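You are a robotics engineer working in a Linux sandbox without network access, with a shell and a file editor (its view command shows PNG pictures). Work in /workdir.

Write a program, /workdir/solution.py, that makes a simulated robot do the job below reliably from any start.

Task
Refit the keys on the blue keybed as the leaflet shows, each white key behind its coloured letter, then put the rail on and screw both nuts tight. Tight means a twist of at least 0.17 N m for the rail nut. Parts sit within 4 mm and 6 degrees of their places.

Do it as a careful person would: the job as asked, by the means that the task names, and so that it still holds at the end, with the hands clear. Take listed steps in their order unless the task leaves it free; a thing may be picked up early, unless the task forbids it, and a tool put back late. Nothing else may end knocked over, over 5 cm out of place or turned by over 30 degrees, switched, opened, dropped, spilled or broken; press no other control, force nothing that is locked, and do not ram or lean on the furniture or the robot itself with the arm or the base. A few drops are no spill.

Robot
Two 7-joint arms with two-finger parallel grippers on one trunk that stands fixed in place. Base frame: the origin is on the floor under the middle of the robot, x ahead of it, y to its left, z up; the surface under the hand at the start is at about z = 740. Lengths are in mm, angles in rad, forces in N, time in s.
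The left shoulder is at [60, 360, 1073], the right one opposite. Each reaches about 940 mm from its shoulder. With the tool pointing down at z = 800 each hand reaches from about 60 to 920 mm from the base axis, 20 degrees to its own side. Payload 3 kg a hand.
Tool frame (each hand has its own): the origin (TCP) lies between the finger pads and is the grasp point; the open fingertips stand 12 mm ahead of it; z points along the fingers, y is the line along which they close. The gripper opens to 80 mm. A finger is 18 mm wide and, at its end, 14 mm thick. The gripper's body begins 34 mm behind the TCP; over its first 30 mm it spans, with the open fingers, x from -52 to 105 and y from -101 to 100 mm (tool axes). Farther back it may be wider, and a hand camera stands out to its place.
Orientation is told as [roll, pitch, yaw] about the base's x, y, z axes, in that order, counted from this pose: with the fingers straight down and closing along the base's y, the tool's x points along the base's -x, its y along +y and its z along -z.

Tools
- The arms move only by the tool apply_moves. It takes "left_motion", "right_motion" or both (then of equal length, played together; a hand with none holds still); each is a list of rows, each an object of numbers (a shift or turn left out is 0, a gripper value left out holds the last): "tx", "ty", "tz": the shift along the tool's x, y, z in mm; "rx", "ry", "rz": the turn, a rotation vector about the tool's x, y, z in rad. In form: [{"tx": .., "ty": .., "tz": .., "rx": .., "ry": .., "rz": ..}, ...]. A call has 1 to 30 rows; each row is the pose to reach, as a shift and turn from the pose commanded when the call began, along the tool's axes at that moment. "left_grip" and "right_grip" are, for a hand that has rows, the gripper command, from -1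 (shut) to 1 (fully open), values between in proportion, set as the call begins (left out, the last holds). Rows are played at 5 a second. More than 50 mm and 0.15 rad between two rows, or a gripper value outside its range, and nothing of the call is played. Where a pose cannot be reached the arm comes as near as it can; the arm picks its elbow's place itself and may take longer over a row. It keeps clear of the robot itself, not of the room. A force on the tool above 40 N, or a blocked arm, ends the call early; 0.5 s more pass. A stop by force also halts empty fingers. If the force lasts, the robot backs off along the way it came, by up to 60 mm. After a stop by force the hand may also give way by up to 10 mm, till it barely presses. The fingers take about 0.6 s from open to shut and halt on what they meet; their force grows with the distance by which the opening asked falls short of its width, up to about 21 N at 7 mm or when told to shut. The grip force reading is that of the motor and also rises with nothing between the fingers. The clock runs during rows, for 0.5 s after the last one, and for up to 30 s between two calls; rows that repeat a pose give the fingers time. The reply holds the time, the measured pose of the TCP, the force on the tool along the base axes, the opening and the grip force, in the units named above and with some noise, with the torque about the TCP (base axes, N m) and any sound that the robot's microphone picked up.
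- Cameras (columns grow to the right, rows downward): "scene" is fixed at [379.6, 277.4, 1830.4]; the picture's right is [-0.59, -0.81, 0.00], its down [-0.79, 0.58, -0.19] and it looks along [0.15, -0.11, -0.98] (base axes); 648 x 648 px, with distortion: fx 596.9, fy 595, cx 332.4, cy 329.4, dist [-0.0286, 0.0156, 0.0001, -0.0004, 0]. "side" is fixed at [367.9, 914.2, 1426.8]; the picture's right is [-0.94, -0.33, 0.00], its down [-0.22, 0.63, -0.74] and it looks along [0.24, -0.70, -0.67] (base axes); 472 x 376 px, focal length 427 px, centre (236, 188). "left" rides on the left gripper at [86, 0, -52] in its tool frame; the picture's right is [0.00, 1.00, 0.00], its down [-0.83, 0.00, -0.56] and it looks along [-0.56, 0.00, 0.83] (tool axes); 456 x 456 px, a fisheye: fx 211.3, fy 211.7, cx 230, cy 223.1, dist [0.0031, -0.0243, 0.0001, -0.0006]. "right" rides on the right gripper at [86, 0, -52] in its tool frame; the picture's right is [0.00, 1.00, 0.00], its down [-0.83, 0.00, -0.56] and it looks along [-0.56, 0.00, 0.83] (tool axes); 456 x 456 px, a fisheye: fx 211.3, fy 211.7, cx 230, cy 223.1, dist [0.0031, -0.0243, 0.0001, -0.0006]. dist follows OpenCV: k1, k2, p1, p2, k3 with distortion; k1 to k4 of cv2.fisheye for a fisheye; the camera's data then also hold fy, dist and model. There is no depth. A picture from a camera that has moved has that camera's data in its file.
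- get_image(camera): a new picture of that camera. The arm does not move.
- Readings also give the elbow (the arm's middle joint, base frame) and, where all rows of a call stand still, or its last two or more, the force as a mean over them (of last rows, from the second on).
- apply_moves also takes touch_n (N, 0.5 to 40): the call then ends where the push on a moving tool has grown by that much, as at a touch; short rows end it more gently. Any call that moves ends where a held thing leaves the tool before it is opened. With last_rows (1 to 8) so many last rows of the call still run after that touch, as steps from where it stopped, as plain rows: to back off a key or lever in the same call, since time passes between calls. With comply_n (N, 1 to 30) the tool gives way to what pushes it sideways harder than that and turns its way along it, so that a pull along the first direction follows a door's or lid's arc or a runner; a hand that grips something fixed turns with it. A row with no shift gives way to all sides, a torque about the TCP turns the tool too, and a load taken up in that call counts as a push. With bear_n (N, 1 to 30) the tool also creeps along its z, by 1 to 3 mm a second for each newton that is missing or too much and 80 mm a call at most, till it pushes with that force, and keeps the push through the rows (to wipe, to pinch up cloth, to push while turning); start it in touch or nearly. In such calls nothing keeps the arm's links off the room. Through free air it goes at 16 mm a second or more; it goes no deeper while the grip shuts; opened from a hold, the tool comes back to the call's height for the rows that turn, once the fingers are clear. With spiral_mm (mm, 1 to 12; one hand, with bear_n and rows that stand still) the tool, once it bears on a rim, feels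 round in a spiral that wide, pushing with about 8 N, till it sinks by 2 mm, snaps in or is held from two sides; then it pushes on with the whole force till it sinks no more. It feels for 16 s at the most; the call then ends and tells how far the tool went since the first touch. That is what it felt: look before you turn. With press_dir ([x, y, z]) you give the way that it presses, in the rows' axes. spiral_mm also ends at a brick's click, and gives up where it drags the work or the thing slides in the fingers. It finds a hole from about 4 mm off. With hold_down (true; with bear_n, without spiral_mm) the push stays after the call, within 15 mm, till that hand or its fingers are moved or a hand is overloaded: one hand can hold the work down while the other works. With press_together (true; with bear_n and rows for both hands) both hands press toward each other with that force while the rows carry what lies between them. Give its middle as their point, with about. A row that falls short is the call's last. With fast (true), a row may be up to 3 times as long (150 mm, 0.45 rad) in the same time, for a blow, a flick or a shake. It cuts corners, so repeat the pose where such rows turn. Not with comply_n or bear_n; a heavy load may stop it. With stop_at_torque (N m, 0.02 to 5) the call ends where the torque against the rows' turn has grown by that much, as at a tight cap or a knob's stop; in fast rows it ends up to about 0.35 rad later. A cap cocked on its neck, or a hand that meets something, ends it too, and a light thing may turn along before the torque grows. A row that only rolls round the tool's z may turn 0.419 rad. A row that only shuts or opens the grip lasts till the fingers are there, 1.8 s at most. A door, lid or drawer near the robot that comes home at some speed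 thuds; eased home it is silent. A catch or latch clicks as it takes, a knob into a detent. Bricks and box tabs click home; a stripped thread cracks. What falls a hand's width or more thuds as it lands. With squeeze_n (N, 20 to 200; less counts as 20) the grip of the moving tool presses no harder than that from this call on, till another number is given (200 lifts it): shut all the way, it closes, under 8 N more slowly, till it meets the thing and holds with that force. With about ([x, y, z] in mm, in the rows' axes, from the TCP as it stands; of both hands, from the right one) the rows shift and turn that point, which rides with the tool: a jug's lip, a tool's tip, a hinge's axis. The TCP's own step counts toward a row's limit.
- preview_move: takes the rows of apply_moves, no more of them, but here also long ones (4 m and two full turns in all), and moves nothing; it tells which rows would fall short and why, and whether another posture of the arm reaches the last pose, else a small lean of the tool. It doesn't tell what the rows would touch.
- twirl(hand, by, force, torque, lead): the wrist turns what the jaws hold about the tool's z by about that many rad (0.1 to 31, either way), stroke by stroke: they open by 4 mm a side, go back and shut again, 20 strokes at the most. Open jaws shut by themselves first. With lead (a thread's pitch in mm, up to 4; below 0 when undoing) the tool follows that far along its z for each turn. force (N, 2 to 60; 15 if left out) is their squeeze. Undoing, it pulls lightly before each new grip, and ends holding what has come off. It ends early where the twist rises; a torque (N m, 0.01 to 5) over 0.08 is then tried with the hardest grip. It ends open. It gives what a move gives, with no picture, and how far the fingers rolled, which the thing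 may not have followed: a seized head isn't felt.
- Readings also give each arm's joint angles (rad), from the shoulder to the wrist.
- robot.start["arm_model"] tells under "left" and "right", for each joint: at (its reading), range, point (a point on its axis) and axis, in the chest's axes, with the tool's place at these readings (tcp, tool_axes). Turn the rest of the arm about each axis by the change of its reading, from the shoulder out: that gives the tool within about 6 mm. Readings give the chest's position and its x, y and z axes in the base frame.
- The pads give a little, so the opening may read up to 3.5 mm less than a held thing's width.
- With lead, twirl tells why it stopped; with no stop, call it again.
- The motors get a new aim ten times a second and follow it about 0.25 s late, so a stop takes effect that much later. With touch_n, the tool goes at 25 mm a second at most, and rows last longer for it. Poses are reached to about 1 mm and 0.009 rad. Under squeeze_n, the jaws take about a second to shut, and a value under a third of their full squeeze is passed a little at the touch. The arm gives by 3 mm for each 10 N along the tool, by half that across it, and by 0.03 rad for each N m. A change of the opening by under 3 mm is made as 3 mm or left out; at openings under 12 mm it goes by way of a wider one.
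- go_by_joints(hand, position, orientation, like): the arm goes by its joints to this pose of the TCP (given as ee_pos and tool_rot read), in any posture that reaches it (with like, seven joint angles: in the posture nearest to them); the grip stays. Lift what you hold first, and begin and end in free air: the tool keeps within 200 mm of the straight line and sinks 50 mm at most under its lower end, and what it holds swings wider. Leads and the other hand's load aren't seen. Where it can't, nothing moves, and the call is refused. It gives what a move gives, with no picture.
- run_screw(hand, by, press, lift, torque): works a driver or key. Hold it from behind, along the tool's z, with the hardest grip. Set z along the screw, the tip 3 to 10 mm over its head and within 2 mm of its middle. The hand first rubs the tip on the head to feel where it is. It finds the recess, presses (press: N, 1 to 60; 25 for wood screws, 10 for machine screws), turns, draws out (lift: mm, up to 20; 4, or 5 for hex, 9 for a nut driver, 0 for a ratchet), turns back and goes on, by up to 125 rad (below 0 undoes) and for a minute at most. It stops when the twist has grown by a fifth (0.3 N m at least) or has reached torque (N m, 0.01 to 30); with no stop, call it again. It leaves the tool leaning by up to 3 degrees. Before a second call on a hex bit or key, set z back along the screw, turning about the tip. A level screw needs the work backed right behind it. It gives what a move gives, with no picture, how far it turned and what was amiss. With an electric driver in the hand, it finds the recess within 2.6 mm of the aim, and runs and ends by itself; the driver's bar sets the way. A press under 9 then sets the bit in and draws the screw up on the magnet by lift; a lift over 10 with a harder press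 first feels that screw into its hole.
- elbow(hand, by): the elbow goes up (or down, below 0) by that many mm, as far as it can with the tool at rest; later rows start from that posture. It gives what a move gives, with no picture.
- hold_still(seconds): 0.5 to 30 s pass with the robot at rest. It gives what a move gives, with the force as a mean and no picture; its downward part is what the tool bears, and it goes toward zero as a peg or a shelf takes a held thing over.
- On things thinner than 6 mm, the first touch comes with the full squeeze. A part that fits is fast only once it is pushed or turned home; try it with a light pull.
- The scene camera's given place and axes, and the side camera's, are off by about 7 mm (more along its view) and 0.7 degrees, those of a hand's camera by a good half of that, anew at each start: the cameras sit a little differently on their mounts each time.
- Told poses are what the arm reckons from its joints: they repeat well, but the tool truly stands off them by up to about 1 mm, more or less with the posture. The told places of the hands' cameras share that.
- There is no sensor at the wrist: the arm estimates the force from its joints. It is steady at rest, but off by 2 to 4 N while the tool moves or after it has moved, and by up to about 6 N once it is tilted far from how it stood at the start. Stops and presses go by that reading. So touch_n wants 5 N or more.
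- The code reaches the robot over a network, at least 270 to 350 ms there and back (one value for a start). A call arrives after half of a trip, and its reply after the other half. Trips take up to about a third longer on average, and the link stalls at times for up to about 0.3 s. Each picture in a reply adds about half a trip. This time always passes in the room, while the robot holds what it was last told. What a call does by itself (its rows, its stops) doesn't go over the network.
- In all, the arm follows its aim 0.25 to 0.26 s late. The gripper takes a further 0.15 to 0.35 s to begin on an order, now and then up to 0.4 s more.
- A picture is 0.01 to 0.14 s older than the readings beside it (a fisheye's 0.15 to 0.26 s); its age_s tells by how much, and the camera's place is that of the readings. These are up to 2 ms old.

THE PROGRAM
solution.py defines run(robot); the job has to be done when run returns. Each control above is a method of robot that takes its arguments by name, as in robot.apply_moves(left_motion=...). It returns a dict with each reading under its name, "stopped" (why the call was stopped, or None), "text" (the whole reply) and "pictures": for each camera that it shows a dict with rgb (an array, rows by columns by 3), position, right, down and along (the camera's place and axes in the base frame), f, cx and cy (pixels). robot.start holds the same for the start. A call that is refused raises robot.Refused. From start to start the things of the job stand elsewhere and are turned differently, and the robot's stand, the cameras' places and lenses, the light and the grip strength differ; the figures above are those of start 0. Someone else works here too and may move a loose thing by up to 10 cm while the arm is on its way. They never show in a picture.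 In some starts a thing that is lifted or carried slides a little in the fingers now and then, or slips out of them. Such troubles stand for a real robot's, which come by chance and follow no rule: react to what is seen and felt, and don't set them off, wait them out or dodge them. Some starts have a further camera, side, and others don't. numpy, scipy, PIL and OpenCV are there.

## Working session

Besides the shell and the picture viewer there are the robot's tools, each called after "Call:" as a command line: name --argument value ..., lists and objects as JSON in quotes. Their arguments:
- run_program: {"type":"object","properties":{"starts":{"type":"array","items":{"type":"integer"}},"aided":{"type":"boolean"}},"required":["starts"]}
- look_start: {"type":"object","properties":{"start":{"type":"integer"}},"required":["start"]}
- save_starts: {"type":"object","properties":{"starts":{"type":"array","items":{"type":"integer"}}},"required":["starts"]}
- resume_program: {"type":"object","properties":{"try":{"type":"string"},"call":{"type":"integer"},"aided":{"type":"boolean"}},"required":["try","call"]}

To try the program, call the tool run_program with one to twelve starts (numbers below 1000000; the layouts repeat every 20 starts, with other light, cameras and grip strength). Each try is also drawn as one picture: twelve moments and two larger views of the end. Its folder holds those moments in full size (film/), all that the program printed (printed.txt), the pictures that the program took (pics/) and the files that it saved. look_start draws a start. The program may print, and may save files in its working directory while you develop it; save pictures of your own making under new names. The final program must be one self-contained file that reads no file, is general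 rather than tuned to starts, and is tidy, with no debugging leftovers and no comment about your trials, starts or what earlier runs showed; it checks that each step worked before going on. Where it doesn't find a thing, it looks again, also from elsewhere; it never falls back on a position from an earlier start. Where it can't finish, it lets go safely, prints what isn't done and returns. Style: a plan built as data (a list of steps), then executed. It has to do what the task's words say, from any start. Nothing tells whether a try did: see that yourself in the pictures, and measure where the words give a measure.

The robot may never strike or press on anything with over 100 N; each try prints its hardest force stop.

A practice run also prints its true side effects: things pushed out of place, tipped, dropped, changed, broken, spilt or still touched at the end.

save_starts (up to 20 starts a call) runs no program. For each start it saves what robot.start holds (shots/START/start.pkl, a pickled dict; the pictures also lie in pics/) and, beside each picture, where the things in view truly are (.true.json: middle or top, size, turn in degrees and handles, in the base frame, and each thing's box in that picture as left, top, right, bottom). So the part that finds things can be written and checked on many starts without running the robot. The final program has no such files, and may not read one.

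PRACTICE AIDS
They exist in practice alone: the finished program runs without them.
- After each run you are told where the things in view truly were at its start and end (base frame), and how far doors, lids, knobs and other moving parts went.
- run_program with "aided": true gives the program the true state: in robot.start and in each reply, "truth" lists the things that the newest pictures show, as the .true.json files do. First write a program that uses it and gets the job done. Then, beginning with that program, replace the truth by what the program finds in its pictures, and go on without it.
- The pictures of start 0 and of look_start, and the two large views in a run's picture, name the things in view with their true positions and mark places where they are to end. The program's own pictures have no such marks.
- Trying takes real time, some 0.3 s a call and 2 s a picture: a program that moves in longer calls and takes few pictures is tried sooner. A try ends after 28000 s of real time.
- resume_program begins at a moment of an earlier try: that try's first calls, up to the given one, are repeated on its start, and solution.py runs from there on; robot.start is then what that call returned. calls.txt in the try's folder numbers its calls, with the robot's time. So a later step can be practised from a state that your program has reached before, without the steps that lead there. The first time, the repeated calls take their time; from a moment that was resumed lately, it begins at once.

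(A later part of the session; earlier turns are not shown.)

```bash
cd /workdir; cat src/f_job.py
```

```text
# ---------------------------------------------------------------- the job

LOOK_HEIGHT = 115.0  # of the tool over the table: the fingertips clear the studs
CARRY_HEIGHT = 46.0  # of a carried part's underside: it clears any key that lies on a mat
NUT_TORQUES = 0.23, 0.3, 0.19  # N m: to run a nut down, to pull it up, and to prove it where the grip slips first
EVERYWHERE = 'everywhere'


class Job:
    def __init__(self, robot):
        self.robot, self.bench = robot, Bench()
        self.arms = [Arm(robot, name) for name in ('left', 'right')]
        self.done, self.attempt = set(), 0
        self.doubted = None  # the point at which to look again if there is trouble
        self.balked = []  # the points at which the fingers met something unknown

    # -- getting about

    def other(self, arm):
        return self.arms[arm is self.arms[0]]

    def go(self, arm, target, opening=None):
        """Go to a pose over all that is on the table, no higher than needed, bending toward the robot if that helps."""
        solids, ways = self.bench.solids(), []
        load = carry(np.linalg.inv(arm.place), arm.load(opening).skin())
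        floor = self.bench.level + (CARRY_HEIGHT if arm.held else LOOK_HEIGHT - FINGERTIP - 3)
        for early, late in ((0, 0), (0, 55), (55, 0), (55, 55), (110, 0), (0, 110), (110, 110)):
            corners = [arm.place, pose(-early) @ arm.place, pose(-late) @ target, target]
            corners = [corner for corner, needed in zip(corners, (True, early, late, True)) if needed]
            flat = [at_height(corner, 0) for corner in corners]
            places = flat[:1] + [place for leg in zip(flat, flat[1:]) for place in arm.between(*leg, 10)]
            points = np.vstack([carry(place, load) for place in places])
            z = max(floor - points[:, 2].min(), solids.lift(points, 8), min(arm.place[2, 3], target[2, 3]))
            ways.append((z + 0.2 * (early + late), [raised(corner, max(0, z - corner[2, 3])) for corner in corners]))
            if z < max(floor - points[:, 2].min(), min(arm.place[2, 3], target[2, 3])) + 10:
                break
        way = min(ways, key=lambda way: way[0])[1]
        if opening is not None and way[0][2, 3] > arm.place[2, 3] + 3:
            arm.move(way.pop(0))
        stops = [place for before, place in zip([arm.place] + way, way + [target]) if np.abs(place - before).max() > 1e-3]
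        arm.move(*stops or [target], opening=opening, pace=20 if arm.held else 45)

    def park(self, arm):
        if not arm.parked:
            place = tool_pose(400, 560 * arm.side, TABLE + 280)
            self.go(arm, place, None if arm.held else 80)
            if arm.elbow_drift() > 60:
                arm.raise_elbow()
            if arm.is_wound_up() and not arm.held:
                arm.untangle()
                self.go(arm, place)
            arm.parked = True

    def travel(self, arm, target, opening=80):
        """Bring an empty hand to a pose, with the other arm out of the way."""
        self.park(self.other(arm))
        self.go(arm, target, opening)

    # -- looking

    def view_from(self, arm, place):
        """A picture from a pose, or from the nearest one that is in reach and has room."""
        solids, inward = self.bench.solids(), arm.inward(place)
        changes = sorted(grid(range(0, 400, 10), np.arange(-5, 6) * 0.2), key=lambda change: change[0] + 200 * abs(change[1]))
        places = (pose(*inward * way) @ place @ pose(rz=turn) for way, turn in changes)
        places = (place for place in places if arm.spare(place) > 25 and solids.gap(Thing(hand_shape(80), place)) > 12)
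        self.travel(arm, first(places, 'there is no place to look from'))
        return arm.look()

    def nearest_arm(self, point):
        return max(self.arms, key=lambda arm: min(arm.spare(tool_pose(*point)), 100) + 30 * (not arm.parked))

    def views_around(self, point):
        arm = self.nearest_arm(point)
        return [self.view_from(arm, tool_pose(point[0] + dx, point[1] + dy, self.bench.level + z, yaw))
                for dx, dy, z, yaw in ((10, 85, 150, -0.7), (-50, 0, 190, 0), (10, -85, 150, 0.7))]

    def view_of_bed(self, x, y=25, arm=None):
        place = self.bench.bed.place @ tool_pose(x, y, LOOK_HEIGHT, np.pi / 2)
        return self.view_from(arm if arm and arm.spare(place) > 25 else self.nearest_arm(place[:3, 3]), place)

    def sweep(self):
        """Pictures of the bed and of the table on both sides of it, from varied places and angles."""
        x, y = self.bench.bed.place[:2, 3]
        stations = ((-20, 420, 190, 0, 0), (-50, 310, 160, 0.35, 1.2), (-20, 270, 190, 0, 0),
                    (-30, 130, 210, 0, 0), (-60, 100, 160, -0.35, -1.3), (-60, 0, 160, 0, -0.5))
        return [self.view_from(arm, tool_pose(x + dx, y + arm.side * dy, TABLE + z, arm.side * yaw, 0, arm.side * roll))
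                for arm in self.arms[::-1] for dx, dy, z, roll, yaw in stations]

    def spot_bed(self):
        """Get the rough places of bed and leaflet: from the room's camera, or else from the hands held high."""
        for arm in self.arms:
            self.park(arm)
        if self.attempt == 0:
            views = [View(self.robot.get_image(camera='scene')['pictures']['scene'], Camera())]
        else:
            views = [self.view_from(arm, tool_pose(420 + 20 * self.attempt, arm.side * y, TABLE + 330))
                     for arm in self.arms for y in (300, 60)]
        for camera in {view.camera for view in views}:
            camera.balance(views)
        places = TopView(views, (300, -600), (1000, 600)).search(Thing(BED, pose(z=TABLE)), 1)
        if not places:
            raise Trouble('the keybed is not to be seen')
        self.bench.bed.place = places[0]
        return views

    def survey(self, _):
        bench = self.bench
        overviews = self.spot_bed()
        views, middle = self.sweep(), bench.bed.place[:2, 3]
        for arm in self.arms:
            arm.camera.balance(views)
        if not bench.find_bed(views, middle, 200, calibrate=True):
            raise Trouble('the keybed is not where it seemed to be')
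        bench.find_leaflet(overviews + views)
        bench.loose = []
        bench.find_loose(views, middle - (330, 640), middle + (290, 640))
        bench.calibrate(views)
        print('survey', bench.bed.place[:3, 3].round(1), round(heading(bench.bed.place), 3), [a.camera.error.round(3) for a in self.arms], 'missing', [s.kind for s in bench.missing()])  #D

    def review_bed(self):
        """Look at the bed from both sides: where it stands, and which parts sit on it."""
        bench = self.bench
        views = [self.view_of_bed(x) for x in (-65, 65)]
        if not bench.track(bench.bed, views, BED_NUDGED):
            middle = bench.bed.place[:3, 3]
            if not bench.find_bed(self.views_around(middle), middle[:2], 260):
                raise Trouble('the keybed is not to be seen')
            views = [self.view_of_bed(x) for x in (-65, 65)]
            bench.track(bench.bed, views, BED_NUDGED)
        bench.review(views)
        return views

    def look_again(self, point=None):
        """Bring up to date what is known around a point, or of the whole table."""
        bench, views = self.bench, []
        print('  look again', point)  #D
        middle, size = (bench.bed.place[:2, 3], np.array([330, 640])) if point is None else (point[:2], np.array([260, 260]))
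        near_bed = np.linalg.norm(bench.bed.place[:2, 3] - middle) < 220
        if near_bed:
            views = self.review_bed()
            if not bench.missing() and np.linalg.norm(bench.bed.place[:2, 3] - middle) < 110:
                return
        views += self.sweep() if point is None else self.views_around(point)
        for thing in list(bench.loose):
            if (np.abs(thing.place[:2, 3] - middle) < size - 40).all() and not bench.track(thing, views, NUDGED):
                if thing.evidence < -5 or np.linalg.norm(thing.place[:2, 3] - middle) < 100:
                    bench.loose.remove(thing)
        bench.find_loose(views, middle - size, middle + size, fallen=True)

    def find(self, shape):
        """The loose things of a shape. Any that lie on the bed come first, and then alone."""
        bench = self.bench
        things = [thing for thing in bench.loose if thing.shape is shape]
        if not things:
            self.doubted = EVERYWHERE
            raise Trouble('the part is not to be seen')
        return [thing for thing in things if bench.on_bed(thing)] or things

    def see_bed(self, views):
        if not self.bench.track(self.bench.bed, views, BED_NUDGED):
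            self.doubted = self.bench.bed.place[:3, 3]
            raise Trouble('the keybed is not where it was')

    # -- taking and putting down

    def opening_for(self, solids, tool, width, room):
        """An opening with which the hand has so much room at a pose."""
        for play in (14, 9, 5):
            hand = Thing(hand_shape(round(width + play)), tool)
            if carry(tool, hand.shape.solid[4].corners)[:, 2].min() > self.bench.level + 14 + room:
                if hand.skin()[:, 2].min() > self.bench.level + min(room, 1) and solids.gap(hand, room + 1) > room:
                    return width + play
        return None

    def clear(self, thing, found, rooms=(4, 1.5)):
        """Those grasps that leave room for the hand, the roomy ones first."""
        solids = self.bench.solids(but=thing)
        for room, grasp in itertools.product(rooms, found):
            tool = grasp.start @ grasp.hold.tool
            if all(np.linalg.norm(tool[:3, 3] - point) > 14 for point in self.balked):
                if self.opening_for(solids, tool, grasp.hold.width, room):
                    yield grasp

    def pick(self, thing, grasp, refuge):
        arm, hold, bench = grasp.arm, grasp.hold, self.bench
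        before = thing.place  #D
        self.doubted = thing.place[:3, 3]
        tool = grasp.start @ hold.tool
        self.travel(arm, at_height(tool, max(bench.level + LOOK_HEIGHT, tool[2, 3] + 60)))
        if not bench.track(thing, [arm.look()], NUDGED):
            bench.spurn(thing)
            raise Trouble('the part is not where it was')
        print('  pick', arm.name, 'moved', offset(before, thing.place).round(3), 'match', round(thing.match, 2), 'hold', offset(DOWN, hold.tool).round(2), 'spare', round(arm.spare(tool)))  #D
        start = min(twins(thing.shape, levelled(thing)), key=lambda twin: np.abs(twin - grasp.start)[:3, :3].sum())
        tool = start @ hold.tool
        openings = (self.opening_for(bench.solids(but=thing), tool, hold.width, room) for room in (1.5, 0))
        opening = first(filter(None, openings), 'there is no room for the fingers')
        arm.move(tool @ pose(z=-35), opening=opening)
        left = arm.feel(tool)
        if not bench.track(thing, [arm.look()], NUDGED) or miss(thing, start) > 6:
            raise Trouble('the part is not between the fingers')
        print('  between', offset(start, thing.place).round(3), round(thing.match, 2))  #D
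        self.balked.append(tool[:3, 3])
        if left > 2:
            raise Trouble('the fingers met something beside the part')
        thing.place = start @ pose(y=offset(start, thing.place)[1])
        arm.close_on(thing, hold)
        bench.loose.remove(thing)
        arm.refuge, self.balked = refuge, []

    def put_down(self, arm):
        """Set the held part on the free place that was chosen for it, by touch."""
        self.go(arm, raised(arm.refuge, 20) @ arm.hold.tool)
        arm.feel(raised(arm.refuge, -12) @ arm.hold.tool)
        self.doubted = arm.refuge[:3, 3]
        self.bench.loose.append(arm.let_go(9))

    # -- getting a part ready that cannot be fitted from where it lies

    def free_places(self, thing):
        """Level poses for a thing on bare mat or table, from which an arm can take it to its seat."""
        bench, seats, choices = self.bench, self.bench.seats(thing.shape), seating_holds(thing.shape, self.bench)
        middle = (thing.place[:3, 3] + seats[0][:3, 3]) / 2 - (90, 0, 0)
        view = self.view_from(self.nearest_arm(middle), tool_pose(middle[0] + 20, middle[1], bench.level + 220))
        top, solids = TopView([view], middle[:2] - 340, middle[:2] + 340), bench.solids(but=thing)
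        length = np.ptp(thing.shape.corners[:, 1])
        footprint = grid(np.linspace(-24, 24, 7), np.linspace(-10 - length / 2, 10 + length / 2, 20), [0])
        spots = sorted(grid(*[np.arange(-240, 241, 16)] * 2), key=np.linalg.norm)
        for (dx, dy), (paint, height), quarter in itertools.product(spots, (('mat', 9), ('wood', 0)), range(4)):
            place = pose(middle[0] + dx, middle[1] + dy, bench.level + height, rz=quarter * np.pi / 2)
            points = carry(place, footprint)
            if top.paint_at(paint, points).min() > 0.25 and solids.distance(points + (0, 0, 10)).min() > 5:
                onward = grasps(self.arms, Thing(thing.shape, place), choices, seats)
                if any(grasp.cost < 17 for grasp in itertools.islice(self.clear(thing, onward[:10], [6]), 1)):
                    yield place

    def passes(self, thing, grasp):
        """The ways to pass a part that lies rolled over into the other hand, which takes it from its top."""
        giver, taker = grasp.arm, self.other(grasp.arm)
        hands = {play: Solids([Thing(hand_shape(round(grasp.hold.width + play)), grasp.hold.tool)]) for play in (0, 12)}
        for hold in holds(thing.shape, 0, True):
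            hold = hold._replace(tool=pose(rz=np.pi / 2 * (thing.shape is NUT)) @ hold.tool)  # on a nut the fingers cross
            room = min(hand.gap(Thing(hand_shape(round(hold.width + play)), hold.tool), 10) for play, hand in hands.items())
            if room > (1.5 if thing.shape is NUT else 9):
                tools = (grasp.hold.tool, hold.tool)[::giver.side]
                costs = [(sum(strain(arm, place @ tool) for arm, tool in zip(self.arms, tools)), place)
                         for place in meetings(tools, (520, 0, self.bench.level + 230))]
                cost, place = min(costs, key=lambda choice: choice[0])
                if cost < np.inf:
                    yield taker, hold, place

    def hand_over(self, giver, taker, hold, place):
        thing = giver.held
        self.doubted = place[:3, 3]
        self.go(giver, place @ giver.hold.tool)
        taker.move(thing.place @ hold.tool @ pose(z=-150), thing.place @ hold.tool @ pose(z=-45), opening=hold.width + 14)
        seen = Thing(thing.shape, thing.place)
        self.bench.track(seen, [taker.look()], IN_HAND[[2, 1, 0, 4, 4, 3]] + NUDGED)
        print('  meet', offset(thing.place, seen.place).round(3), round(seen.match, 2))  #D
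        try:
            if taker.feel(seen.place @ hold.tool) > 2.5:
                raise Trouble('the hands did not meet')
            taker.close_on(seen, hold)
        except Trouble:
            taker.move(taker.place @ pose(z=-120))
            raise
< truncated lines 268-294 >
...ld.width, 4):
                    print('  aside to', goal[:3, 3], round(heading(goal), 2), 'quarters', roll_of(thing), arm.name, offset(DOWN, hold.tool).round(2))  #D
                    self.pick(thing, grasp, goal if arm is grasp.arm else grasp.start)
                    if arm is not grasp.arm:
                        self.hand_over(grasp.arm, arm, hold, meeting)
                        arm.refuge = goal
                    return self.put_down(arm)
        raise Trouble('there is no free place for the part')

    # -- fitting

    def see_held(self, arm):
        """Find the held part and the bed in one picture, so that the camera's errors drop out."""
        thing, view = arm.held, arm.look()
        expected, bed_before = thing.place, self.bench.bed.place  #D
        self.bench.loose.append(thing)
        try:
            self.bench.track(thing, [view], IN_HAND)
            self.see_bed([view])
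        finally:
            self.bench.loose.remove(thing)
        print('  held', offset(expected, thing.place).round(3), round(thing.match, 2), 'bed', offset(bed_before, self.bench.bed.place).round(3), round(self.bench.bed.match, 2))  #D
        if thing.match < 0.35:
            raise Trouble('the part is not to be seen in the fingers')
        arm.hold = arm.hold._replace(tool=np.linalg.inv(thing.place) @ arm.place)

    def line_up(self, arm, hover):
        """Bring the held part to a pose over the bed, going by what the hand's camera shows."""
        # A black key's front end is hard to tell from its dark slot, but shows well over the white keys.
        viewed = pose(y=-14 * (arm.held.shape is BLACK)) @ hover
        for _ in range(3):
            self.go(arm, self.bench.bed.place @ viewed @ arm.hold.tool)
            self.see_held(arm)
            if miss(arm.held, self.bench.bed.place @ viewed) < 2.5:
                break

    def lower(self, arm, seat):
        """Lower the held part over its pins or studs, as far as the fingers may go."""
        bed, shape = self.bench.bed, arm.held.shape
        on_studs = shape in (RAIL, NUT)
        hover = raised(seat, STUD_TOP + 9 - seat[2, 3] if on_studs else 29)
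        for shift in ((0, 0), (0, 0), (0, 1.5), (0, -1.5), (1.2, 0), (-1.2, 0)):
            self.line_up(arm, hover)
            aim = bed.place @ pose(*shift)
            arm.settle(aim @ hover @ arm.hold.tool)
            rise = -1.5 if on_studs else release_height(shape, arm.hold) + max(0, TABLE - self.bench.level)
            goal = aim @ raised(seat, rise) @ arm.hold.tool
            arm.feel(goal)
            if on_studs and arm.place[2, 3] - goal[2, 3] > 5:
                arm.search_hole()
            print('  down: rise', round(rise, 1), 'left', offset(goal, arm.place)[:3].round(1), 'z', round(arm.place[2, 3], 1), 'F', arm.reply[arm.name + '_force'])  #D
            if arm.place[2, 3] - goal[2, 3] < (5 if on_studs else 2.5):
                return
            arm.move(at_height(arm.place, (aim @ hover @ arm.hold.tool)[2, 3]))
        raise Trouble('the part does not go onto its pins')

    def see_seated(self, arm, name):
        """Look from aside whether a part sits on its seat, and whether the others still do."""
        bench, x = self.bench, PARTS[name].seat[0, 3]
        aside = 72 if PARTS[name].shape is BLACK else 45
        views = [self.view_of_bed(np.clip(x - aside * np.sign(x), -70, 70), arm=arm)]
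        self.see_bed(views)
        seated = bench.sits(name, views)
        print('  seated', seated, bench.last, 'bed', round(bench.bed.match, 2))  #D
        if not seated:
            raise Trouble('the part is not seen to sit on its seat')
        others = list(bench.fitted)
        bench.set_fitted(name, PARTS[name].seat)
        for other in others:
            if bench.seems_off(other, views):
                raise Trouble(f'{other} seems to have come off its seat')

    def fit_part(self, name):
        bench, shape = self.bench, PARTS[name].shape
        for _ in range(5):
            seats, fitting = bench.seats(shape), seating_holds(shape, bench)
            in_the_way = [thing for thing in bench.loose if bench.on_bed(thing)]
            things = sorted(self.find(shape), key=lambda thing: np.linalg.norm(thing.place[:3, 3] - seats[0][:3, 3]))
            choices = [(grasp, thing) for thing in things if lies_level(thing) and not in_the_way
                       for grasp in itertools.islice(self.clear(thing, grasps(self.arms, thing, fitting, seats)), 1)]
            if choices:
                break
            self.set_aside((in_the_way + things)[0])
        else:
            raise Trouble('the part cannot be brought to its seat')
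        grasp, thing = min(choices, key=lambda choice: choice[0].cost)
        arm, seat = grasp.arm, np.linalg.inv(bench.bed.place) @ easiest(grasp.arm, grasp.hold, seats)[1]
        self.pick(thing, grasp, grasp.start)
        self.lower(arm, seat)
        self.doubted = arm.let_go().place[:3, 3]
        self.see_seated(arm, name)

    def check_fitted(self, _):
        fitted = set(self.bench.fitted)
        self.doubted = self.bench.bed.place[:3, 3]
        self.review_bed()
        if fitted - set(self.bench.fitted):
            raise Trouble('a part is off its seat')

    # -- the nuts

    def over_stud(self, arm, name):
        """The pose in which a hand takes a nut on its stud to turn it."""
        seat = self.bench.fitted.get(name, PARTS[name].seat)
        return tool_pose(*(self.bench.bed.place @ seat)[:3, 3] + (0, 0, 15.5), -0.2 * arm.side)

    def pulls(self, name):
        """The ways to slide the bed by a post till an upright hand can turn freely over its stud, each with its cost."""
        bed, leaflet = self.bench.bed.place, Solids([self.bench.leaflet])
        corners = carry(bed, BED.bodies[0].corners)
        for arm, angle in itertools.product(self.arms, (0, -0.2, 0.2, -0.4, 0.4)):
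            over, direction = raised(self.over_stud(arm, name), -THREAD_LENGTH), pose(rz=angle)[:3, :3] @ (-1, 0, 0)
            ways = (way for way in range(0, 70, 2) if arm.spare(pose(*direction * way) @ over) > SPARE + 5
                    and leaflet.gap(Thing(SWEPT, pose(*direction * way) @ over)) > 4)
            for way in itertools.islice(ways, 1):
                # The hand turns as the bed would by itself, and makes up for the give of the arm.
                lever, way = np.cross(over[:3, 3] - bed[:3, 3], direction)[2], way + 4 * (way > 0)
                motion = pose(*over[:3, 3] + direction * way, rz=way * lever / (150 ** 2 + lever ** 2)) @ pose(*-over[:3, 3])
                shifts = carry(motion, corners) - corners
                yield np.linalg.norm(shifts.mean(axis=0)) + np.abs(shifts[:, 1]).max(), arm, motion

    def draw_bed_near(self, _):
        """Where a stud is out of an upright hand's reach, pull the bed a little nearer by that post."""
        bench = self.bench
        for name in ('left nut', 'right nut') * 2:
            cost, arm, motion = first(sorted(self.pulls(name), key=lambda pull: pull[0]), 'a stud is out of reach')
            if cost < 1:
                continue
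            self.see_bed([self.view_of_bed(0, arm=arm)])
            before = bench.bed.place  #D
            post, leaflet = bench.bed.place @ pose(*PARTS[name].seat[:2, 3], POST_TOP + 3), Solids([bench.leaflet])
            grips = [(post @ tool_pose(0, 0, 0, quarter * np.pi / 2, lean), 20 if quarter % 2 else 40)
                     for lean in (0, 0.12, -0.12, 0.24, -0.24, -0.4) for quarter in (1, 3, 0, 2)]
            tool, width = first(((tool, width) for tool, width in grips if arm.spare(tool) > SPARE
                                 and leaflet.gap(Thing(hand_shape(width + 12), tool)) > 8), 'the post is out of reach')
            self.travel(arm, at_height(tool, bench.level + LOOK_HEIGHT), width + 12)
            if arm.feel(tool) > 2:
                raise Trouble('the fingers met something beside the post')
            arm.grip(0)
            print('  pull', name, round(cost), offset(bench.bed.place, motion @ bench.bed.place).round(2), arm.name, arm.opening)  #D
            arm.play(arm.between(arm.place, motion @ arm.place, 5), touch_n=30)
            arm.grip(width + 12)
            bench.bed.place = motion @ bench.bed.place
            views = [self.view_from(arm, tool_pose(*bench.bed.place[:2, 3], bench.level + 160))]
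            if not bench.track(bench.bed, views, BED_UNSURE):
                self.doubted = bench.bed.place[:3, 3]
                raise Trouble('the keybed did not follow')
            print('  pulled', offset(before, bench.bed.place).round(3))  #D

    def see_nut(self, arm, name):
        """Find a nut on its stud. Tells how far it stands over the rail."""
        bench, known = self.bench, self.bench.fitted[name]
        views = [self.view_of_bed(0.55 * known[0, 3], 40, arm)]
        self.see_bed(views)
        nut = Thing(NUT, bench.bed.place @ known)
        bench.set_fitted(name, None)
        seen = bench.track(nut, views, SEATED * (1, 0.5, 2, 1, 1, 1))
        height = offset(bench.bed.place, nut.place)[2]
        bench.set_fitted(name, at_height(known, np.clip(height, RAIL_TOP, RAIL_TOP + THREAD_LENGTH)))
        print('  nut', seen, round(nut.match, 2), offset(bench.bed.place @ PARTS[name].seat, nut.place).round(2))  #D
        if not seen:
            raise Trouble('the nut is not to be seen on its stud')
        return height - RAIL_TOP

    def twirl(self, arm, name, by, torque):
        """Turn a nut down. Tells whether the twist rose to the torque."""
        tool = self.over_stud(arm, name)
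        self.travel(arm, raised(tool, 28), 36)
        arm.settle(raised(tool, 20))
        if arm.feel(tool) > 2:
            raise Trouble('the fingers met something beside the nut')
        arm.read(self.robot.twirl(hand=arm.name, by=by, force=20, torque=torque, lead=THREAD_PITCH))
        print('  twirl', arm.name, torque, 'rose' in arm.reply['text'], round(arm.reply['clock']), arm.reply.get('fingers rolled'), (arm.place[:3, 3] - tool[:3, 3]).round(1), arm.reply[arm.name + '_torque'], [l for l in arm.reply['text'].splitlines() if 'sound' in l or 'heard' in l])  #D
        resisted = 'rose to the torque' in arm.reply['text']
        arm.unwind()
        return resisted

    def tighten(self, name):
        """Run a nut down, pull it up as hard as the fingers can, and make sure that it resists enough."""
        arms = sorted(self.arms, key=lambda arm: (-min(arm.spare(self.over_stud(arm, name)), 40), arm.parked))
        arms = [arm for arm in arms if arm.spare(self.over_stud(arm, name)) > SPARE] or arms[:1]
        arm, (running, final, proof) = arms[self.attempt % len(arms)], NUT_TORQUES
        self.doubted = self.bench.bed.place[:3, 3]
        height, resisted = self.see_nut(arm, name), False
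        for _ in range(5):
            way = 2 * np.pi * np.clip(height, 0, THREAD_LENGTH) / THREAD_PITCH
            resisted = self.twirl(arm, name, min(way + 4, 20), running)
            before, height = height, self.see_nut(arm, name)
            if height < 1.5 and (resisted or before - height < 0.5):
                break
        else:
            raise Trouble('the nut does not go down its thread')
        if not (self.twirl(arm, name, 2, final) or resisted or self.twirl(arm, name, 3, proof)):
            raise Trouble('the nut does not resist enough')

    # -- running the plan

    def recover(self):
        """After trouble: get the hands free and look again where things are in doubt."""
        doubts = [self.doubted]
        for arm in self.arms:
            if arm.tangled:
                arm.untangle()
            if arm.held and arm.opening < arm.hold.width - 7:
                doubts, arm.held = [arm.held.place[:3, 3]], None
            elif arm.held:
                self.park(self.other(arm))
                self.put_down(arm)
                doubts.append(self.bench.bed.place[:3, 3])
        for point in doubts[-1:]:
            self.doubted = point
            if point is not None:
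                self.look_again(None if point is EVERYWHERE else point)

    def is_done(self, step):
        if step.action is Job.fit_part:
            return step.part in self.bench.fitted
        return step in self.done

    def execute(self, plan):
        """Always take the first step that is not done, so that a part which has come off is put back."""
        tries, troubled = dict.fromkeys(plan, 0), False
        while True:
            step = next((step for step in plan if not self.is_done(step)), None)
            if step is None or tries[step] == 8:
                return
            print(step, tries[step], round(max(arm.reply['clock'] for arm in self.arms)))  #D
            self.step = step  #D
            self.attempt, tries[step] = tries[step], tries[step] + 1
            self.bench.lenience = 0.025 * max(0, self.attempt - 2)
            try:
                if troubled:
                    self.recover()
                    troubled = False
                    if step is not next((step for step in plan if not self.is_done(step)), None):
                        continue
                self.doubted = None
                step.action(self, step.part)
                self.done = set(plan[:plan.index(step) + 1])
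            except (Trouble, self.robot.Refused) as trouble:
                print(f'{step.title}: {trouble}')
                troubled = True

    def clear_hands(self):
        """Set down what is still held and take both arms out of the way."""
        for arm in sorted(self.arms, key=lambda arm: arm.held is not None):
            for action in (self.put_down,) * (arm.held is not None) + (self.park,):
                try:
                    action(arm)
                except (Trouble, self.robot.Refused) as trouble:
                    arm.held = None
                    print(f'clear the hands: {trouble}')


class Step(namedtuple('Step', 'title action part')):
    def __str__(self): return self.title  #D


PLAN = [
    Step('find the keybed and the parts', Job.survey, None),
    Step('have the keybed within reach', Job.draw_bed_near, None),
    *[Step(f'fit the white key {note}', Job.fit_part, note) for note in WHITE_NOTES],
    *[Step(f'fit the black key {note}', Job.fit_part, note) for note in BLACK_NOTES],
    Step('check the keys', Job.check_fitted, None),
    Step('put the rail on', Job.fit_part, 'rail'),
    Step('put the left nut on', Job.fit_part, 'left nut'),
    Step('put the right nut on', Job.fit_part, 'right nut'),
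    Step('screw the left nut tight', Job.tighten, 'left nut'),
    Step('screw the right nut tight', Job.tighten, 'right nut'),
    Step('check all parts', Job.check_fitted, None),
]


def run(robot):
    np.set_printoptions(precision=3, suppress=True, linewidth=200)  #D
    job = Job(robot)
    job.execute(PLAN)
    job.clear_hands()
    left = [step.title for step in PLAN if not job.is_done(step)]
    print('Not done: ' + '; '.join(left) if left else 'Done.')
```

```bash
cd /workdir; sed -n 265,298p src/f_job.py; cat src/d_bench.py
```

```text
        except Trouble:
            taker.move(taker.place @ pose(z=-120))
            raise
        taker.refuge = giver.refuge
        giver.let_go(10)
        giver.move(giver.place @ pose(z=-120))
        self.park(giver)

    def set_aside(self, thing):
        """Bring a thing to a free place, upright. If the fingers have no room beside it, move its neighbour."""
        found = list(itertools.islice(self.clear(thing, grasps(self.arms, thing)), 150))
        if not found:
            solids = Solids([thing])
            neighbours = [other for other in self.bench.loose if other is not thing and solids.gap(other, 30) < 25]
            for other in sorted(neighbours, key=solids.gap):
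                if any(self.clear(other, grasps(self.arms, other))):
                    return self.set_aside(other)
            self.bench.spurn(thing)
            self.doubted, self.balked = thing.place[:3, 3], []
            raise Trouble('the part cannot be taken where it lies')
        if roll_of(thing)[0]:
            ways = ((grasp, *way) for grasp in found for way in itertools.islice(self.passes(thing, grasp), 3))
            ways = list(itertools.islice(ways, 15))
        else:
            ways = [(grasp, grasp.arm, grasp.hold, None) for grasp in found]
        solids = self.bench.solids(but=thing)
        for place in itertools.islice(self.free_places(thing), 40):
            for grasp, arm, hold, meeting in ways:
                cost, goal = easiest(arm, hold, twins(thing.shape, place))
                if cost < np.inf and self.opening_for(solids, goal @ hold.tool, hold.width, 4):
                    print('  aside to', goal[:3, 3], round(heading(goal), 2), 'quarters', roll_of(thing), arm.name, offset(DOWN, hold.tool).round(2))  #D
                    self.pick(thing, grasp, goal if arm is grasp.arm else grasp.start)
                    if arm is not grasp.arm:
                        self.hand_over(grasp.arm, arm, hold, meeting)
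# ---------------------------------------------------------------- what lies where

TABLE = 740.0
GOOD_MATCH = {'bed': 0.48, 'white': 0.64, 'black': 0.56, 'rail': 0.6, 'nut': 0.55, 'leaflet': 0.4}
LAYERS = {'white': 0, 'black': 0, 'rail': 1, 'nut': 2}
# Doubts: how far a thing may be off along and about its own axes.
UNSURE = np.array([5, 5, 4, 0.015, 0.015, 0.05])
NUDGED = np.array([2, 2, 0.7, 0.004, 0.01, 0.015])
TUMBLED = np.array([6, 6, 8, 0.1, 0.2, 0.07])
IN_HAND = np.array([0.5, 3, 2, 0.04, 0.01, 0.005])
SEATED = np.array([0.5, 1, 1.5, 0.015, 0.01, 0.005])
LEAFLET_UNSURE = np.array([45, 45, 0, 0, 0, 0.13])
BED_UNSURE = np.array([6, 6, 0.3, 0.002, 0.002, 0.04])
BED_NUDGED = np.array([1.5, 1.5, 0.5, 0.001, 0.001, 0.01])


def well_seen(thing, lenience=0.0):
    return thing.match > GOOD_MATCH[thing.shape.kind] - lenience


def lying(shape, level, roll=0.0):
    """A thing that lies on a level, rolled about its long axis."""
    lowest = carry(pose(ry=roll), shape.corners)[:, 2].min()
    return Thing(shape, pose(z=level - lowest, ry=roll))


def miss(thing, place):
    """How far a thing's farthest corner is off a pose."""
    corners = thing.shape.corners * ((0, 0, 1) if thing.shape is NUT else 1)
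    return min(np.abs(carry(np.linalg.inv(twin) @ thing.place, corners) - corners).max()
               for twin in twins(thing.shape, place))


class Bench:
    """The bed with the parts that are fitted, the leaflet, and the loose parts whose places are known."""

    def __init__(self):
        self.bed = Thing(BED, pose(z=TABLE))
        self.leaflet = Thing(LEAFLET, pose(2000, 0, TABLE))
        self.fitted = {}
        self.loose, self.spurned = [], []
        self.lenience = 0.0  # by how much a thing that is expected may look worse, when a step is tried again

    @property
    def things(self):
        return [self.bed, self.leaflet] + self.loose

    @property
    def level(self):
        return self.bed.place[2, 3]

    def solids(self, but=None):
        return Solids([thing for thing in self.things if thing is not but])

    def seats(self, shape):
        """The poses that the next part of a shape may take on the bed."""
        name = next(name for name, part in PARTS.items() if part.shape is shape and name not in self.fitted)
        return twins(shape, self.bed.place @ PARTS[name].seat)

    def set_fitted(self, name, seat):
        """Note where on the bed a part sits; None takes it off."""
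        self.fitted.pop(name, None)
        if seat is not None:
            self.fitted[name] = seat
        self.bed.riders = [(PARTS[name].shape, seat) for name, seat in self.fitted.items()]

    def missing(self):
        """The shapes of the parts that are neither fitted nor found."""
        shapes = [part.shape for name, part in PARTS.items() if name not in self.fitted]
        for thing in self.loose:
            shapes.remove(thing.shape)
        return shapes

    def track(self, thing, views, doubt):
        """Fit a thing near its known pose. The pose changes only if the pictures show it there."""
        before, results = thing.place, []
        for coarse in (False, True):
            thing.place = before
            if coarse:
                snap(thing, views, self.things, doubt * 2)
            fit([thing], views, self.things, [doubt], jitter=len(views) > 1)
            results.append((thing.match - 0.1 * coarse, thing.match, thing.evidence, thing.place))
        _, thing.match, thing.evidence, place = max(results, key=lambda result: result[0])
        seen = well_seen(thing, self.lenience)
        thing.place = place if seen else before
        return seen

    def sits(self, name, views):
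        """Whether the pictures show a part on its seat; None where they cannot tell."""
        shape, known = PARTS[name].shape, self.fitted.get(name)
        seat = self.bed.place @ (PARTS[name].seat if known is None else known)
        if shape is BLACK:  # from straight above, its empty slot looks just as dark
            eyes = [carry(np.linalg.inv(seat), view.place[:3, 3]) for view in views]
            views = [view for view, eye in zip(views, eyes) if abs(eye[0]) > 0.5 * (eye[2] - 30)]
        thing = Thing(shape, seat)
        self.set_fitted(name, None)
        fit([thing], views, self.things, [SEATED], reaches=(2.5, 1.5))
        self.set_fitted(name, known)
        self.last = round(thing.match, 2), round(thing.evidence), round(miss(thing, seat), 1)  #D
        if thing.match > 0.53:
            return bool(miss(thing, seat) < 3)
        return False if thing.evidence < -2.5 else None

    def seems_off(self, name, views):
        """Whether the pictures show a fitted part's seat empty. What lies under the rail or a nut cannot leave."""
        covered = any(LAYERS[PARTS[other].shape.kind] > LAYERS[PARTS[name].shape.kind] for other in self.fitted)
        return not covered and self.sits(name, views) is False

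    def review(self, views):
        """Bring up to date which parts are fitted."""
        for name, (shape, seat) in PARTS.items():
            if name in self.fitted:
                if self.seems_off(name, views):
                    print('  review: off', name, self.last)  #D
                    self.set_fitted(name, None)
            elif shape in self.missing() and self.sits(name, views):
                print('  review: on', name, self.last)  #D
                self.set_fitted(name, seat)

    def find_leaflet(self, views):
        """If the pictures do not show where it stands, keep clear of all the room behind the bed."""
        x, y = self.bed.place[:2, 3]
        self.leaflet.place = pose(x + 190, y, self.level)
        if not self.track(self.leaflet, views, LEAFLET_UNSURE / 2):
            self.leaflet.place = pose(x + 145, y, self.level)
        print('leaflet', self.leaflet.place[:3, 3].round(), round(heading(self.leaflet.place), 2), round(self.leaflet.match, 2))  #D

    def find_bed(self, views, middle, radius, calibrate=False):
        top, before = TopView(views, middle - radius, middle + radius), self.bed.place
        self.bed.place = pose(z=self.level)
        for place in top.search(self.bed, 2):
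            self.bed.place = place
            snap(self.bed, views, [], BED_UNSURE)
            fit([self.bed], views, [], [BED_UNSURE], True, calibrate, reaches=(8, 6, 4, 2.5, 1.5))
            print('bed', self.bed.place[:3, 3].round(1), round(self.bed.match, 2))  #D
            if well_seen(self.bed):
                return True
        self.bed.place = before
        return False

    def candidates(self, top, lies, doubt, spare):
        """The poses that the pictures and the laws of rest allow for the missing parts, lying in these ways."""
        missing, solids = self.missing(), self.solids()
        for (height, roll), shape in itertools.product(lies, dict.fromkeys(missing)):
            things = (Thing(shape, place) for place in top.search(lying(shape, self.level + height, roll), 40))
            things = (thing for thing in things if self.on_table(thing, top, solids) and not self.buried(thing, 0.5)
                      and self.afloat(thing, solids) < 12)
            for place in [thing.place for thing in itertools.islice(things, missing.count(shape) + spare)]:
                for turn in (0, np.pi) if shape is BLACK else (0,):
                    thing = Thing(shape, pose(*place[:3, 3], rz=turn) @ pose(*-place[:3, 3]) @ place)
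                    for size in (1, 0.6) if doubt is TUMBLED else (1,):
                        snap(thing, top.views, self.things, doubt * size)
                        fit([thing], top.views, self.things, [doubt * size], reaches=(5, 4, 2.5, 1.5))
                    self.tried.append((thing, height, roll))  #D
                    if well_seen(thing) and self.on_table(thing, top, solids) and self.afloat(thing, solids) < 4:
                        yield thing

    def find_loose(self, views, low, high, fallen=False):
        """Search the pictures for the missing parts: upright, and if they may have fallen, in any lie and on the bed."""
        self.tried = []  #D
        top = TopView(views, low, high, self.things)
        found = list(self.candidates(top, [(6, 0)], UNSURE, 3))
        if fallen and sum(thing.match > 0.87 and thing.evidence > 40 for thing in found) < len(self.missing()):
            rolls = np.arange(4) * np.pi / 2
            found += self.candidates(top, grid((6,), rolls), TUMBLED, 2)
            middle = self.bed.place[:2, 3]
            if (middle > low - 100).all() and (middle < high + 100).all():
                top = TopView(views, middle - 240, middle + 240, self.things)
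                found += self.candidates(top, grid((22, 38, 54), rolls), TUMBLED, 1)
        least = (1 - 5 * self.lenience) * (1 if fallen else 0.3)
        for thing in found:
            thing.evidence *= 0.4 ** sum(np.linalg.norm(thing.place[:3, 3] - point) < 25 for point in self.spurned)
        for thing in sorted(found, key=lambda thing: -thing.evidence):
            took = thing.shape in self.missing() and thing.evidence > least * (7 if thing.shape is NUT else 20) and not self.buried(thing, 0.1) and not self.at_seat(thing)  #D
            print('  found', took, thing.shape.kind, thing.place[:3, 3].round(), 'roll', round(np.arctan2(-thing.place[2, 0], thing.place[2, 2]), 2), 'pitch', round(thing.place[2, 1], 2), round(thing.evidence), round(thing.match, 2), round(thing.ground, 2))  #D
            if thing.shape in self.missing() and thing.evidence > least * (7 if thing.shape is NUT else 20):
                if not self.buried(thing, 0.1) and not self.at_seat(thing):
                    self.loose.append(thing)

    def spurn(self, thing):
        """Forget a thing that may be a mere likeness, and trust the next find at its place less."""
        self.loose.remove(thing)
        self.spurned.append(thing.place[:3, 3])

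    def at_seat(self, thing):
        return any(shape is thing.shape and miss(thing, self.bed.place @ seat) < 4 for shape, seat in PARTS.values())

    def on_bed(self, thing):
        points = carry(np.linalg.inv(self.bed.place), thing.skin())
        return (np.abs(points[:, :2]) < (112, 100)).all(axis=1).any()

    def on_table(self, thing, top, solids):
        """Whether a thing is in full view, with table, mat or known things round it."""
        skin = thing.skin()
        ring = np.vstack([skin[::4] + step for step in grid((-22, 22), (-22, 22), (0,))])
        ring[:, 2] = skin[:, 2].mean()
        ring = ring[Solids([thing]).distance(ring) > 10]
        ring[:, 2] = self.level + 10
        ground = (top.paint_at('mat', ring) + top.paint_at('wood', ring) > 0.3) | (solids.distance(ring) < 12)
        thing.ground = ground.mean()  #D
        behind = carry(np.linalg.inv(self.leaflet.place), skin.mean(axis=0))
        return (ground.mean() > 0.6 and (behind[0] < 15 or abs(behind[1]) > 210)
                and any(view.shows(skin).mean() > 0.85 for view in top.views))

    def afloat(self, thing, solids):
        """How far a thing is from all that could bear it: a mat, the rail's blocks or a known thing."""
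        return min(thing.skin()[:, 2].min() - self.level - (19 if thing.shape is RAIL else 11), solids.gap(thing))

    def buried(self, thing, share):
        """Whether more than a share of a thing lies within known things or under the table's top."""
        skin = thing.skin()
        core = (skin + np.median(skin, axis=0) * [0, 0, 1]) / [1, 1, 2]
        inside = self.solids().distance(core) < 0.5
        return np.mean(inside | (core[:, 2] < self.level)) > share

    def calibrate(self, views):
        """Fit all things and the cameras' mounts together."""
        doubts = [BED_UNSURE] + [UNSURE] * len(self.loose)
        fit([self.bed] + self.loose, views, [], doubts, jitter=True, calibrate=True)
```

```bash
cd /workdir; cat src/a_head.py src/b_shapes.py
```

```text
"""Refit an octave of keys on the keybed, put the rail on and screw both nuts tight.

Every part is a small model of convex bodies. It is found in the pictures by its colours, and its
pose is then fitted to the edges that the hand cameras see. Lengths are in mm, angles in rad.
"""
import functools
import itertools
from collections import namedtuple

import cv2
import numpy as np
from scipy import ndimage
from scipy.spatial import ConvexHull
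from scipy.spatial.transform import Rotation


# ---------------------------------------------------------------- poses

def pose(x=0.0, y=0.0, z=0.0, rx=0.0, ry=0.0, rz=0.0):
    """A 4 x 4 pose from a shift and a rotation vector."""
    matrix = np.eye(4)
    matrix[:3, :3] = cv2.Rodrigues(np.array([rx, ry, rz], float))[0]
    matrix[:3, 3] = x, y, z
    return matrix


def offset(start, end):
    """Shift and rotation vector that lead from one pose to another, along the axes of the first."""
    step = np.linalg.inv(start) @ end
    return np.r_[step[:3, 3], Rotation.from_matrix(step[:3, :3]).as_rotvec()]


def carry(matrix, points):
    return np.asarray(points, float) @ matrix[:3, :3].T + matrix[:3, 3]


def heading(matrix):
    """The turn of a pose about the vertical, read from its y axis."""
    return np.arctan2(-matrix[0, 1], matrix[1, 1])


def unit(vectors):
    return vectors / (np.linalg.norm(vectors, axis=-1, keepdims=True) + 1e-12)


def grid(*axes):
    return np.array(list(itertools.product(*axes)), float)


# ---------------------------------------------------------------- the parts' shapes

# A paint is a band of tints (log red / green, log green / blue) from its palest to its fullest look,
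# with the band's half width and the least and most brightness.
PAINTS = {
    'white': ((0.00, 0.03), (0.06, 0.17), 0.09, 115, 999), 'black': ((0.01, 0.07), (0.07, 0.23), 0.11, 0, 125),
    'bed': ((-0.12, -0.07), (-0.28, -0.28), 0.11, 15, 190), 'felt': ((0.50, 0.00), (1.20, 0.15), 0.22, 10, 160),
    'rail': ((0.23, 0.22), (0.36, 0.40), 0.14, 12, 135), 'brass': ((0.15, 0.78), (0.32, 1.90), 0.21, 12, 999),
    'mat': ((-0.13, 0.27), (-0.32, 0.45), 0.12, 25, 180), 'wood': ((0.20, 0.40), (0.32, 0.62), 0.11, 70, 999),
    'red': ((0.44, 0.14), (1.40, 0.30), 0.15, 30, 190), 'orange': ((0.19, 0.31), (0.85, 1.00), 0.11, 50, 999),
    'yellow': ((0.05, 0.42), (0.25, 1.50), 0.11, 60, 999), 'green': ((-0.13, 0.27), (-0.80, 0.85), 0.12, 30, 999),
    'teal': ((-0.20, 0.10), (-1.10, 0.08), 0.12, 35, 999), 'blue': ((-0.09, -0.09), (-0.60, -0.65), 0.12, 30, 999),
    'purple': ((0.14, -0.12), (0.45, -0.70), 0.12, 30, 999), 'pink': ((0.17, 0.00), (0.58, -0.06), 0.11, 95, 999),
    'hole': ((0.00, 0.00), (0.10, 0.30), 3.00, 0, 150),
}
SLACK = {'white': 1.9, 'rail': 1.9, 'brass': 1.9}  # for paints that shade or glare change most
USUAL_COLOURS = {'mat': (85, 100, 74), 'wood': (188, 148, 92)}  # pictures are balanced to show these


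class Body:
    """A convex body of one paint. Cameras find it by the rim of its top face or by its outline."""

    def __init__(self, corners, paint=None, seen_by=None):
        self.corners, self.paint, self.seen_by = np.array(corners, float), paint, seen_by
        hull = ConvexHull(self.corners)
        self.planes = np.unique(hull.equations.round(5), axis=0)
        self.flat = np.ptp(self.corners[:, 2]) < 0.5
        self.slight = hull.volume < 250  # too small to hide anything
        rows, skin = [], [self.corners]
        for face, (triangle, neighbours) in enumerate(zip(hull.simplices, hull.neighbors)):
            for opposite, other in enumerate(neighbours):
                normals = hull.equations[[face, other], :3]
                start, end = self.corners[np.delete(triangle, opposite)]
                length = np.linalg.norm(end - start)
                if other > face and normals[0] @ normals[1] < 0.9999 and length > 1:
                    count = round(np.sqrt(length) / 1.25)
                    rows += [[start + (end - start) * (i + 0.5) / count, (end - start) / count, *normals]
                             for i in range(count)]
                    skin.append(np.linspace(start, end, int(length / 9) + 2)[1:-1])
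        self.edges = np.array(rows)  # the middle of a piece of edge, the piece, and the normals of its two faces
        self.skin = np.vstack(skin)

    def hides(self, eye, points):
        """Which lines of sight from the eye to the points pass through the body."""
        near = self.planes[:, :3] @ eye + self.planes[:, 3] + 0.3
        far = points @ self.planes[:, :3].T + self.planes[:, 3] + 0.3
        cut = near / (near - far + 1e-9)
        enter = np.where(near > 0, np.where(far < 0, cut, 2), 0).max(axis=1)
        leave = np.where((near <= 0) & (far > 0), cut, 1).min(axis=1)
        return enter < leave


def outside(planes, points):
    """How far points lie outside a convex body; below zero within it."""
    return (points @ planes[:, :3].T + planes[:, 3]).max(axis=-1)


def block(x, y, z, paint=None, seen_by=None):
    return Body(grid(x, y, z), paint, seen_by)


def disc(x, y, radius, z, paint=None, seen_by=None, sides=16):
    turns = np.arange(sides) * 2 * np.pi / sides
    return Body([(x + radius * np.cos(t), y + radius * np.sin(t), h) for t in turns for h in z], paint, seen_by)


def around(middle, size):
    return middle - size / 2, middle + size / 2


class Shape:
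    """Bodies in a frame whose origin lies in the middle of the part's underside."""

    def __init__(self, kind, bodies):
        self.kind, self.bodies = kind, bodies
        self.sweep = {'nut': 0.01, 'rail': np.pi}.get(kind, 2 * np.pi)  # a further turn shows nothing new
        self.solid = [body for body in bodies if not body.flat]
        self.plain = self.solid if kind in ('black', 'nut') else []  # where these overlap in a picture, no edge shows
        self.corners = np.vstack([body.corners for body in bodies])
        self.skin = np.vstack([body.skin for body in self.solid])
        edges, owners = [], []
        for body in bodies:
            if body.seen_by:
                beyond = body.edges[:, 0] + 0.1 * (body.edges[:, 2] + body.edges[:, 3])
                joined = np.zeros(len(beyond), bool)
                for other in self.solid:
                    if other is not body and other.paint == body.paint:
                        joined |= outside(other.planes, beyond) < 0.15
                edges += list(body.edges[~joined])
                owners += [body] * int((~joined).sum())
        self.edges = np.array(edges)
        self.paints = np.array([body.paint for body in owners])
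        self.by_top = np.array([body.seen_by == 'top' for body in owners])
        self.on_flat = np.array([body.flat for body in owners])


PIN_X = [-86.95 + 14.1 * i for i in range(5)] + [-16.79 + 13.43 * i for i in range(7)] + [82.25]
WHITE_NOTES = {'C': (0, 'red'), 'D': (2, 'orange'), 'E': (4, 'yellow'), 'F': (5, 'green'),
               'G': (7, 'teal'), 'A': (9, 'blue'), 'B': (11, 'purple'), 'high C': (12, 'pink')}
DOTS = [paint for _, paint in WHITE_NOTES.values()]
BLACK_NOTES = {'C sharp': 1, 'D sharp': 3, 'F sharp': 6, 'G sharp': 8, 'A sharp': 10}
LETTER_X = {note: (i - 3.5) * 23.5 for i, note in enumerate(WHITE_NOTES)}
STUD_X, STUD_Y, STUD_TOP, RAIL_TOP, POST_TOP, KEY_REST = 108.0, 82.0, 83.0, 71.0, 59.0, 27.0
KEY_HEIGHT, THREAD_LENGTH, THREAD_PITCH = 20.0, 6.0, 1.0


def bed_shape():
    bodies = [block((-119.5, 119.5), (-107.5, 107.5), (6, 18.7), 'bed', 'top'),
              block((-97, 97), (-80.1, -68.2), (19.6, 19.8), 'felt', 'top'),
              block((-97, 97), (87, 96.6), (18.7, 27), 'felt')]
    bodies += [disc(LETTER_X[note], -96.2, 8.2, (18.7, 18.8), paint, 'top', 12)
               for note, (_, paint) in WHITE_NOTES.items()]
    for i, x in enumerate(PIN_X):
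        y = 9.8 if i in BLACK_NOTES.values() else -18.2
        bodies += [block(around(x, 11), around(y, 9), (18.7, KEY_REST), 'felt', 'outline'),
                   block(around(x, 2.5), around(y, 2.5), (KEY_REST, 41)),
                   block(around(x, 2.5), around(STUD_Y, 2.5), (18.7, 46))]
    for x in (-STUD_X, STUD_X):
        bodies += [block(around(x, 20), around(STUD_Y, 40), (18.7, POST_TOP), 'bed', 'top'),
                   disc(x, STUD_Y, 3, (POST_TOP, STUD_TOP), sides=6)]
    return Shape('bed', bodies)


def white_shape(note):
    pin, paint = WHITE_NOTES[note]
    tail = PIN_X[pin] - LETTER_X[note]
    width = 22.5 if pin == 12 else 13.1 if pin < 5 else 12.4
    return Shape('white', [block(around(tail, width), (-40, 90), (0, 20), 'white', 'top'),
                           block(around(0, 22.5), (-90, -40), (0, 20), 'white', 'top'),
                           disc(0, -73, 8.1, (20, 20.1), paint, 'top'),
                           block(around(tail, 4), around(75, 7), (20, 20.1), 'hole', 'top')])


def black_shape():
    front = np.vstack([grid((-6, 6), (-64, 23), (0, 20)), grid((-4.7, 4.7), (-57, 22.9), (30.6,))])
    return Shape('black', [Body(front, 'black', 'outline'), block((-6, 6), (23, 64), (0, 20), 'black', 'outline'),
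                           block(around(0, 4), around(49, 7), (20, 20.1), 'hole', 'top')])


def rail_shape():
    return Shape('rail', [block((-16, 16), (-120, 120), (0, 12), 'rail', 'outline')]
                 + [disc(0, y, 3.8, (12, 12.1), 'hole', 'top', 12) for y in (-STUD_X, STUD_X)])


def nut_shape():
    return Shape('nut', [disc(0, 0, 12.3, (5.5, 14), 'brass', 'outline', 24),
                         disc(0, 0, 7, (0, 5.5), 'brass', 'outline'), disc(0, 0, 3, (14, 14.1), 'hole', 'top', 10)])


def leaflet_shape():
    """An A3 board that leans back on its stand, away from the middle of its foot along x."""
    board = carry(pose(ry=-np.pi / 3), grid((0, 297), (-210, 210), (-1, 0)))
    return Shape('leaflet', [Body(board, 'white', 'outline'), Body(np.vstack([board, board * (1, 1, 0)]))])


@functools.lru_cache
def finger_shape(opening):
    """Both fingers in the tool's frame."""
    bodies = []
    for side in (-1, 1):
        inner = opening / 2
        bodies += [block((-9, 9), side * (inner + np.array([0, 14])), (-10, 12)),
                   Body(np.vstack([grid((-10, 10), side * (inner + np.array([0, 15])), (-10,)),
                                   grid((-11, 11), side * (inner + np.array([4, 30])), (-26, -36))]))]
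    return Shape('fingers', bodies)


@functools.lru_cache
def hand_shape(opening):
    """Fingers, gripper body, camera and wrist in the tool's frame."""
    return Shape('hand', finger_shape(opening).bodies + [block((-52, 52), (-101, 101), (-100, -34)),
                                                         block((52, 105), (-35, 35), (-100, -34)),
                                                         block((-55, 55), (-55, 55), (-260, -100))])


class Thing:
    """A shape at a pose in the base frame. Parts that sit on the bed ride with it."""

    def __init__(self, shape, place):
        self.shape, self.place, self.riders = shape, place, []
        self.match = self.evidence = 0.0

    def members(self):
        """Its own shape and those of its riders, each with its pose in the base frame."""
        return [(self.shape, self.place)] + [(shape, self.place @ seat) for shape, seat in self.riders]

    def skin(self):
        return np.vstack([carry(place, shape.skin) for shape, place in self.members()])


def twins(shape, place):
    """The poses in which a part looks and fits the same."""
    count = {'nut': 12, 'rail': 2}.get(shape.kind, 1)
    return [place @ pose(rz=2 * np.pi * i / count) for i in range(count)]


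class Solids:
    """The bodies of some things in the base frame, to test for room."""

    def __init__(self, things):
        self.bodies = [(body.planes @ np.linalg.inv(place), carry(place, body.skin))
                       for thing in things for shape, place in thing.members() for body in shape.solid]
        self.low = np.array([skin.min(axis=0) for _, skin in self.bodies])
        self.high = np.array([skin.max(axis=0) for _, skin in self.bodies])

    def near(self, low, high, within):
        apart = np.maximum(self.low - high, low - self.high).max(axis=1)
        return [self.bodies[i] for i in np.flatnonzero(apart < within)]

    def distance(self, points, within=25.0):
        rooms = [outside(planes, points) for planes, _ in self.near(points.min(axis=0), points.max(axis=0), within)]
        return np.min(rooms + [np.full(len(points), within)], axis=0)

    def gap(self, thing, within=20.0):
        """The least room between a thing and these bodies, below zero where they overlap."""
        other = Solids([thing])
        for (planes, skin), low, high in zip(other.bodies, other.low, other.high):
            for own_planes, own_skin in self.near(low, high, max(within, 0)):
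                within = min(within, outside(own_planes, skin).min(), outside(planes, own_skin).min())
        return within

    def lift(self, points, margin):
        """By how much the points have to rise, to be over all of these bodies by a margin."""
        needs = [-np.inf]
        for (planes, _), low, high in zip(self.bodies, self.low - margin, self.high + margin):
            over = points[((points[:, :2] > low[:2]) & (points[:, :2] < high[:2])).all(axis=1)]
            upward = planes[:, 2] > -1e-6
            slope = np.where(upward, np.maximum(planes[:, 2], 1e-6), planes[:, 2])
            ways = (margin - over @ planes[:, :3].T - planes[:, 3]) / slope
            top, bottom = ways[:, upward].min(axis=1), ways[:, ~upward].max(axis=1)
            needs.append(top[top > bottom].max(initial=-np.inf))
        return max(needs)


BED, BLACK, RAIL, NUT, LEAFLET = bed_shape(), black_shape(), rail_shape(), nut_shape(), leaflet_shape()
SWEPT = Shape('swept', [disc(0, 0, 114, (-100, -34), sides=24)])  # the room that a twirling hand takes

# Each part's shape and its seat in the bed's frame: x runs up the scale, y to the back.
# A nut's seat is where it rests before it is screwed down.
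Part = namedtuple('Part', 'shape seat')
PARTS = {
    **{note: Part(white_shape(note), pose(LETTER_X[note], 6.8, KEY_REST)) for note in WHITE_NOTES},
    **{note: Part(BLACK, pose(PIN_X[pin], 32.8, KEY_REST)) for note, pin in BLACK_NOTES.items()},
    'rail': Part(RAIL, pose(0, STUD_Y, POST_TOP, rz=np.pi / 2)),
    'left nut': Part(NUT, pose(-STUD_X, STUD_Y, RAIL_TOP + THREAD_LENGTH)),
    'right nut': Part(NUT, pose(STUD_X, STUD_Y, RAIL_TOP + THREAD_LENGTH)),
}
```

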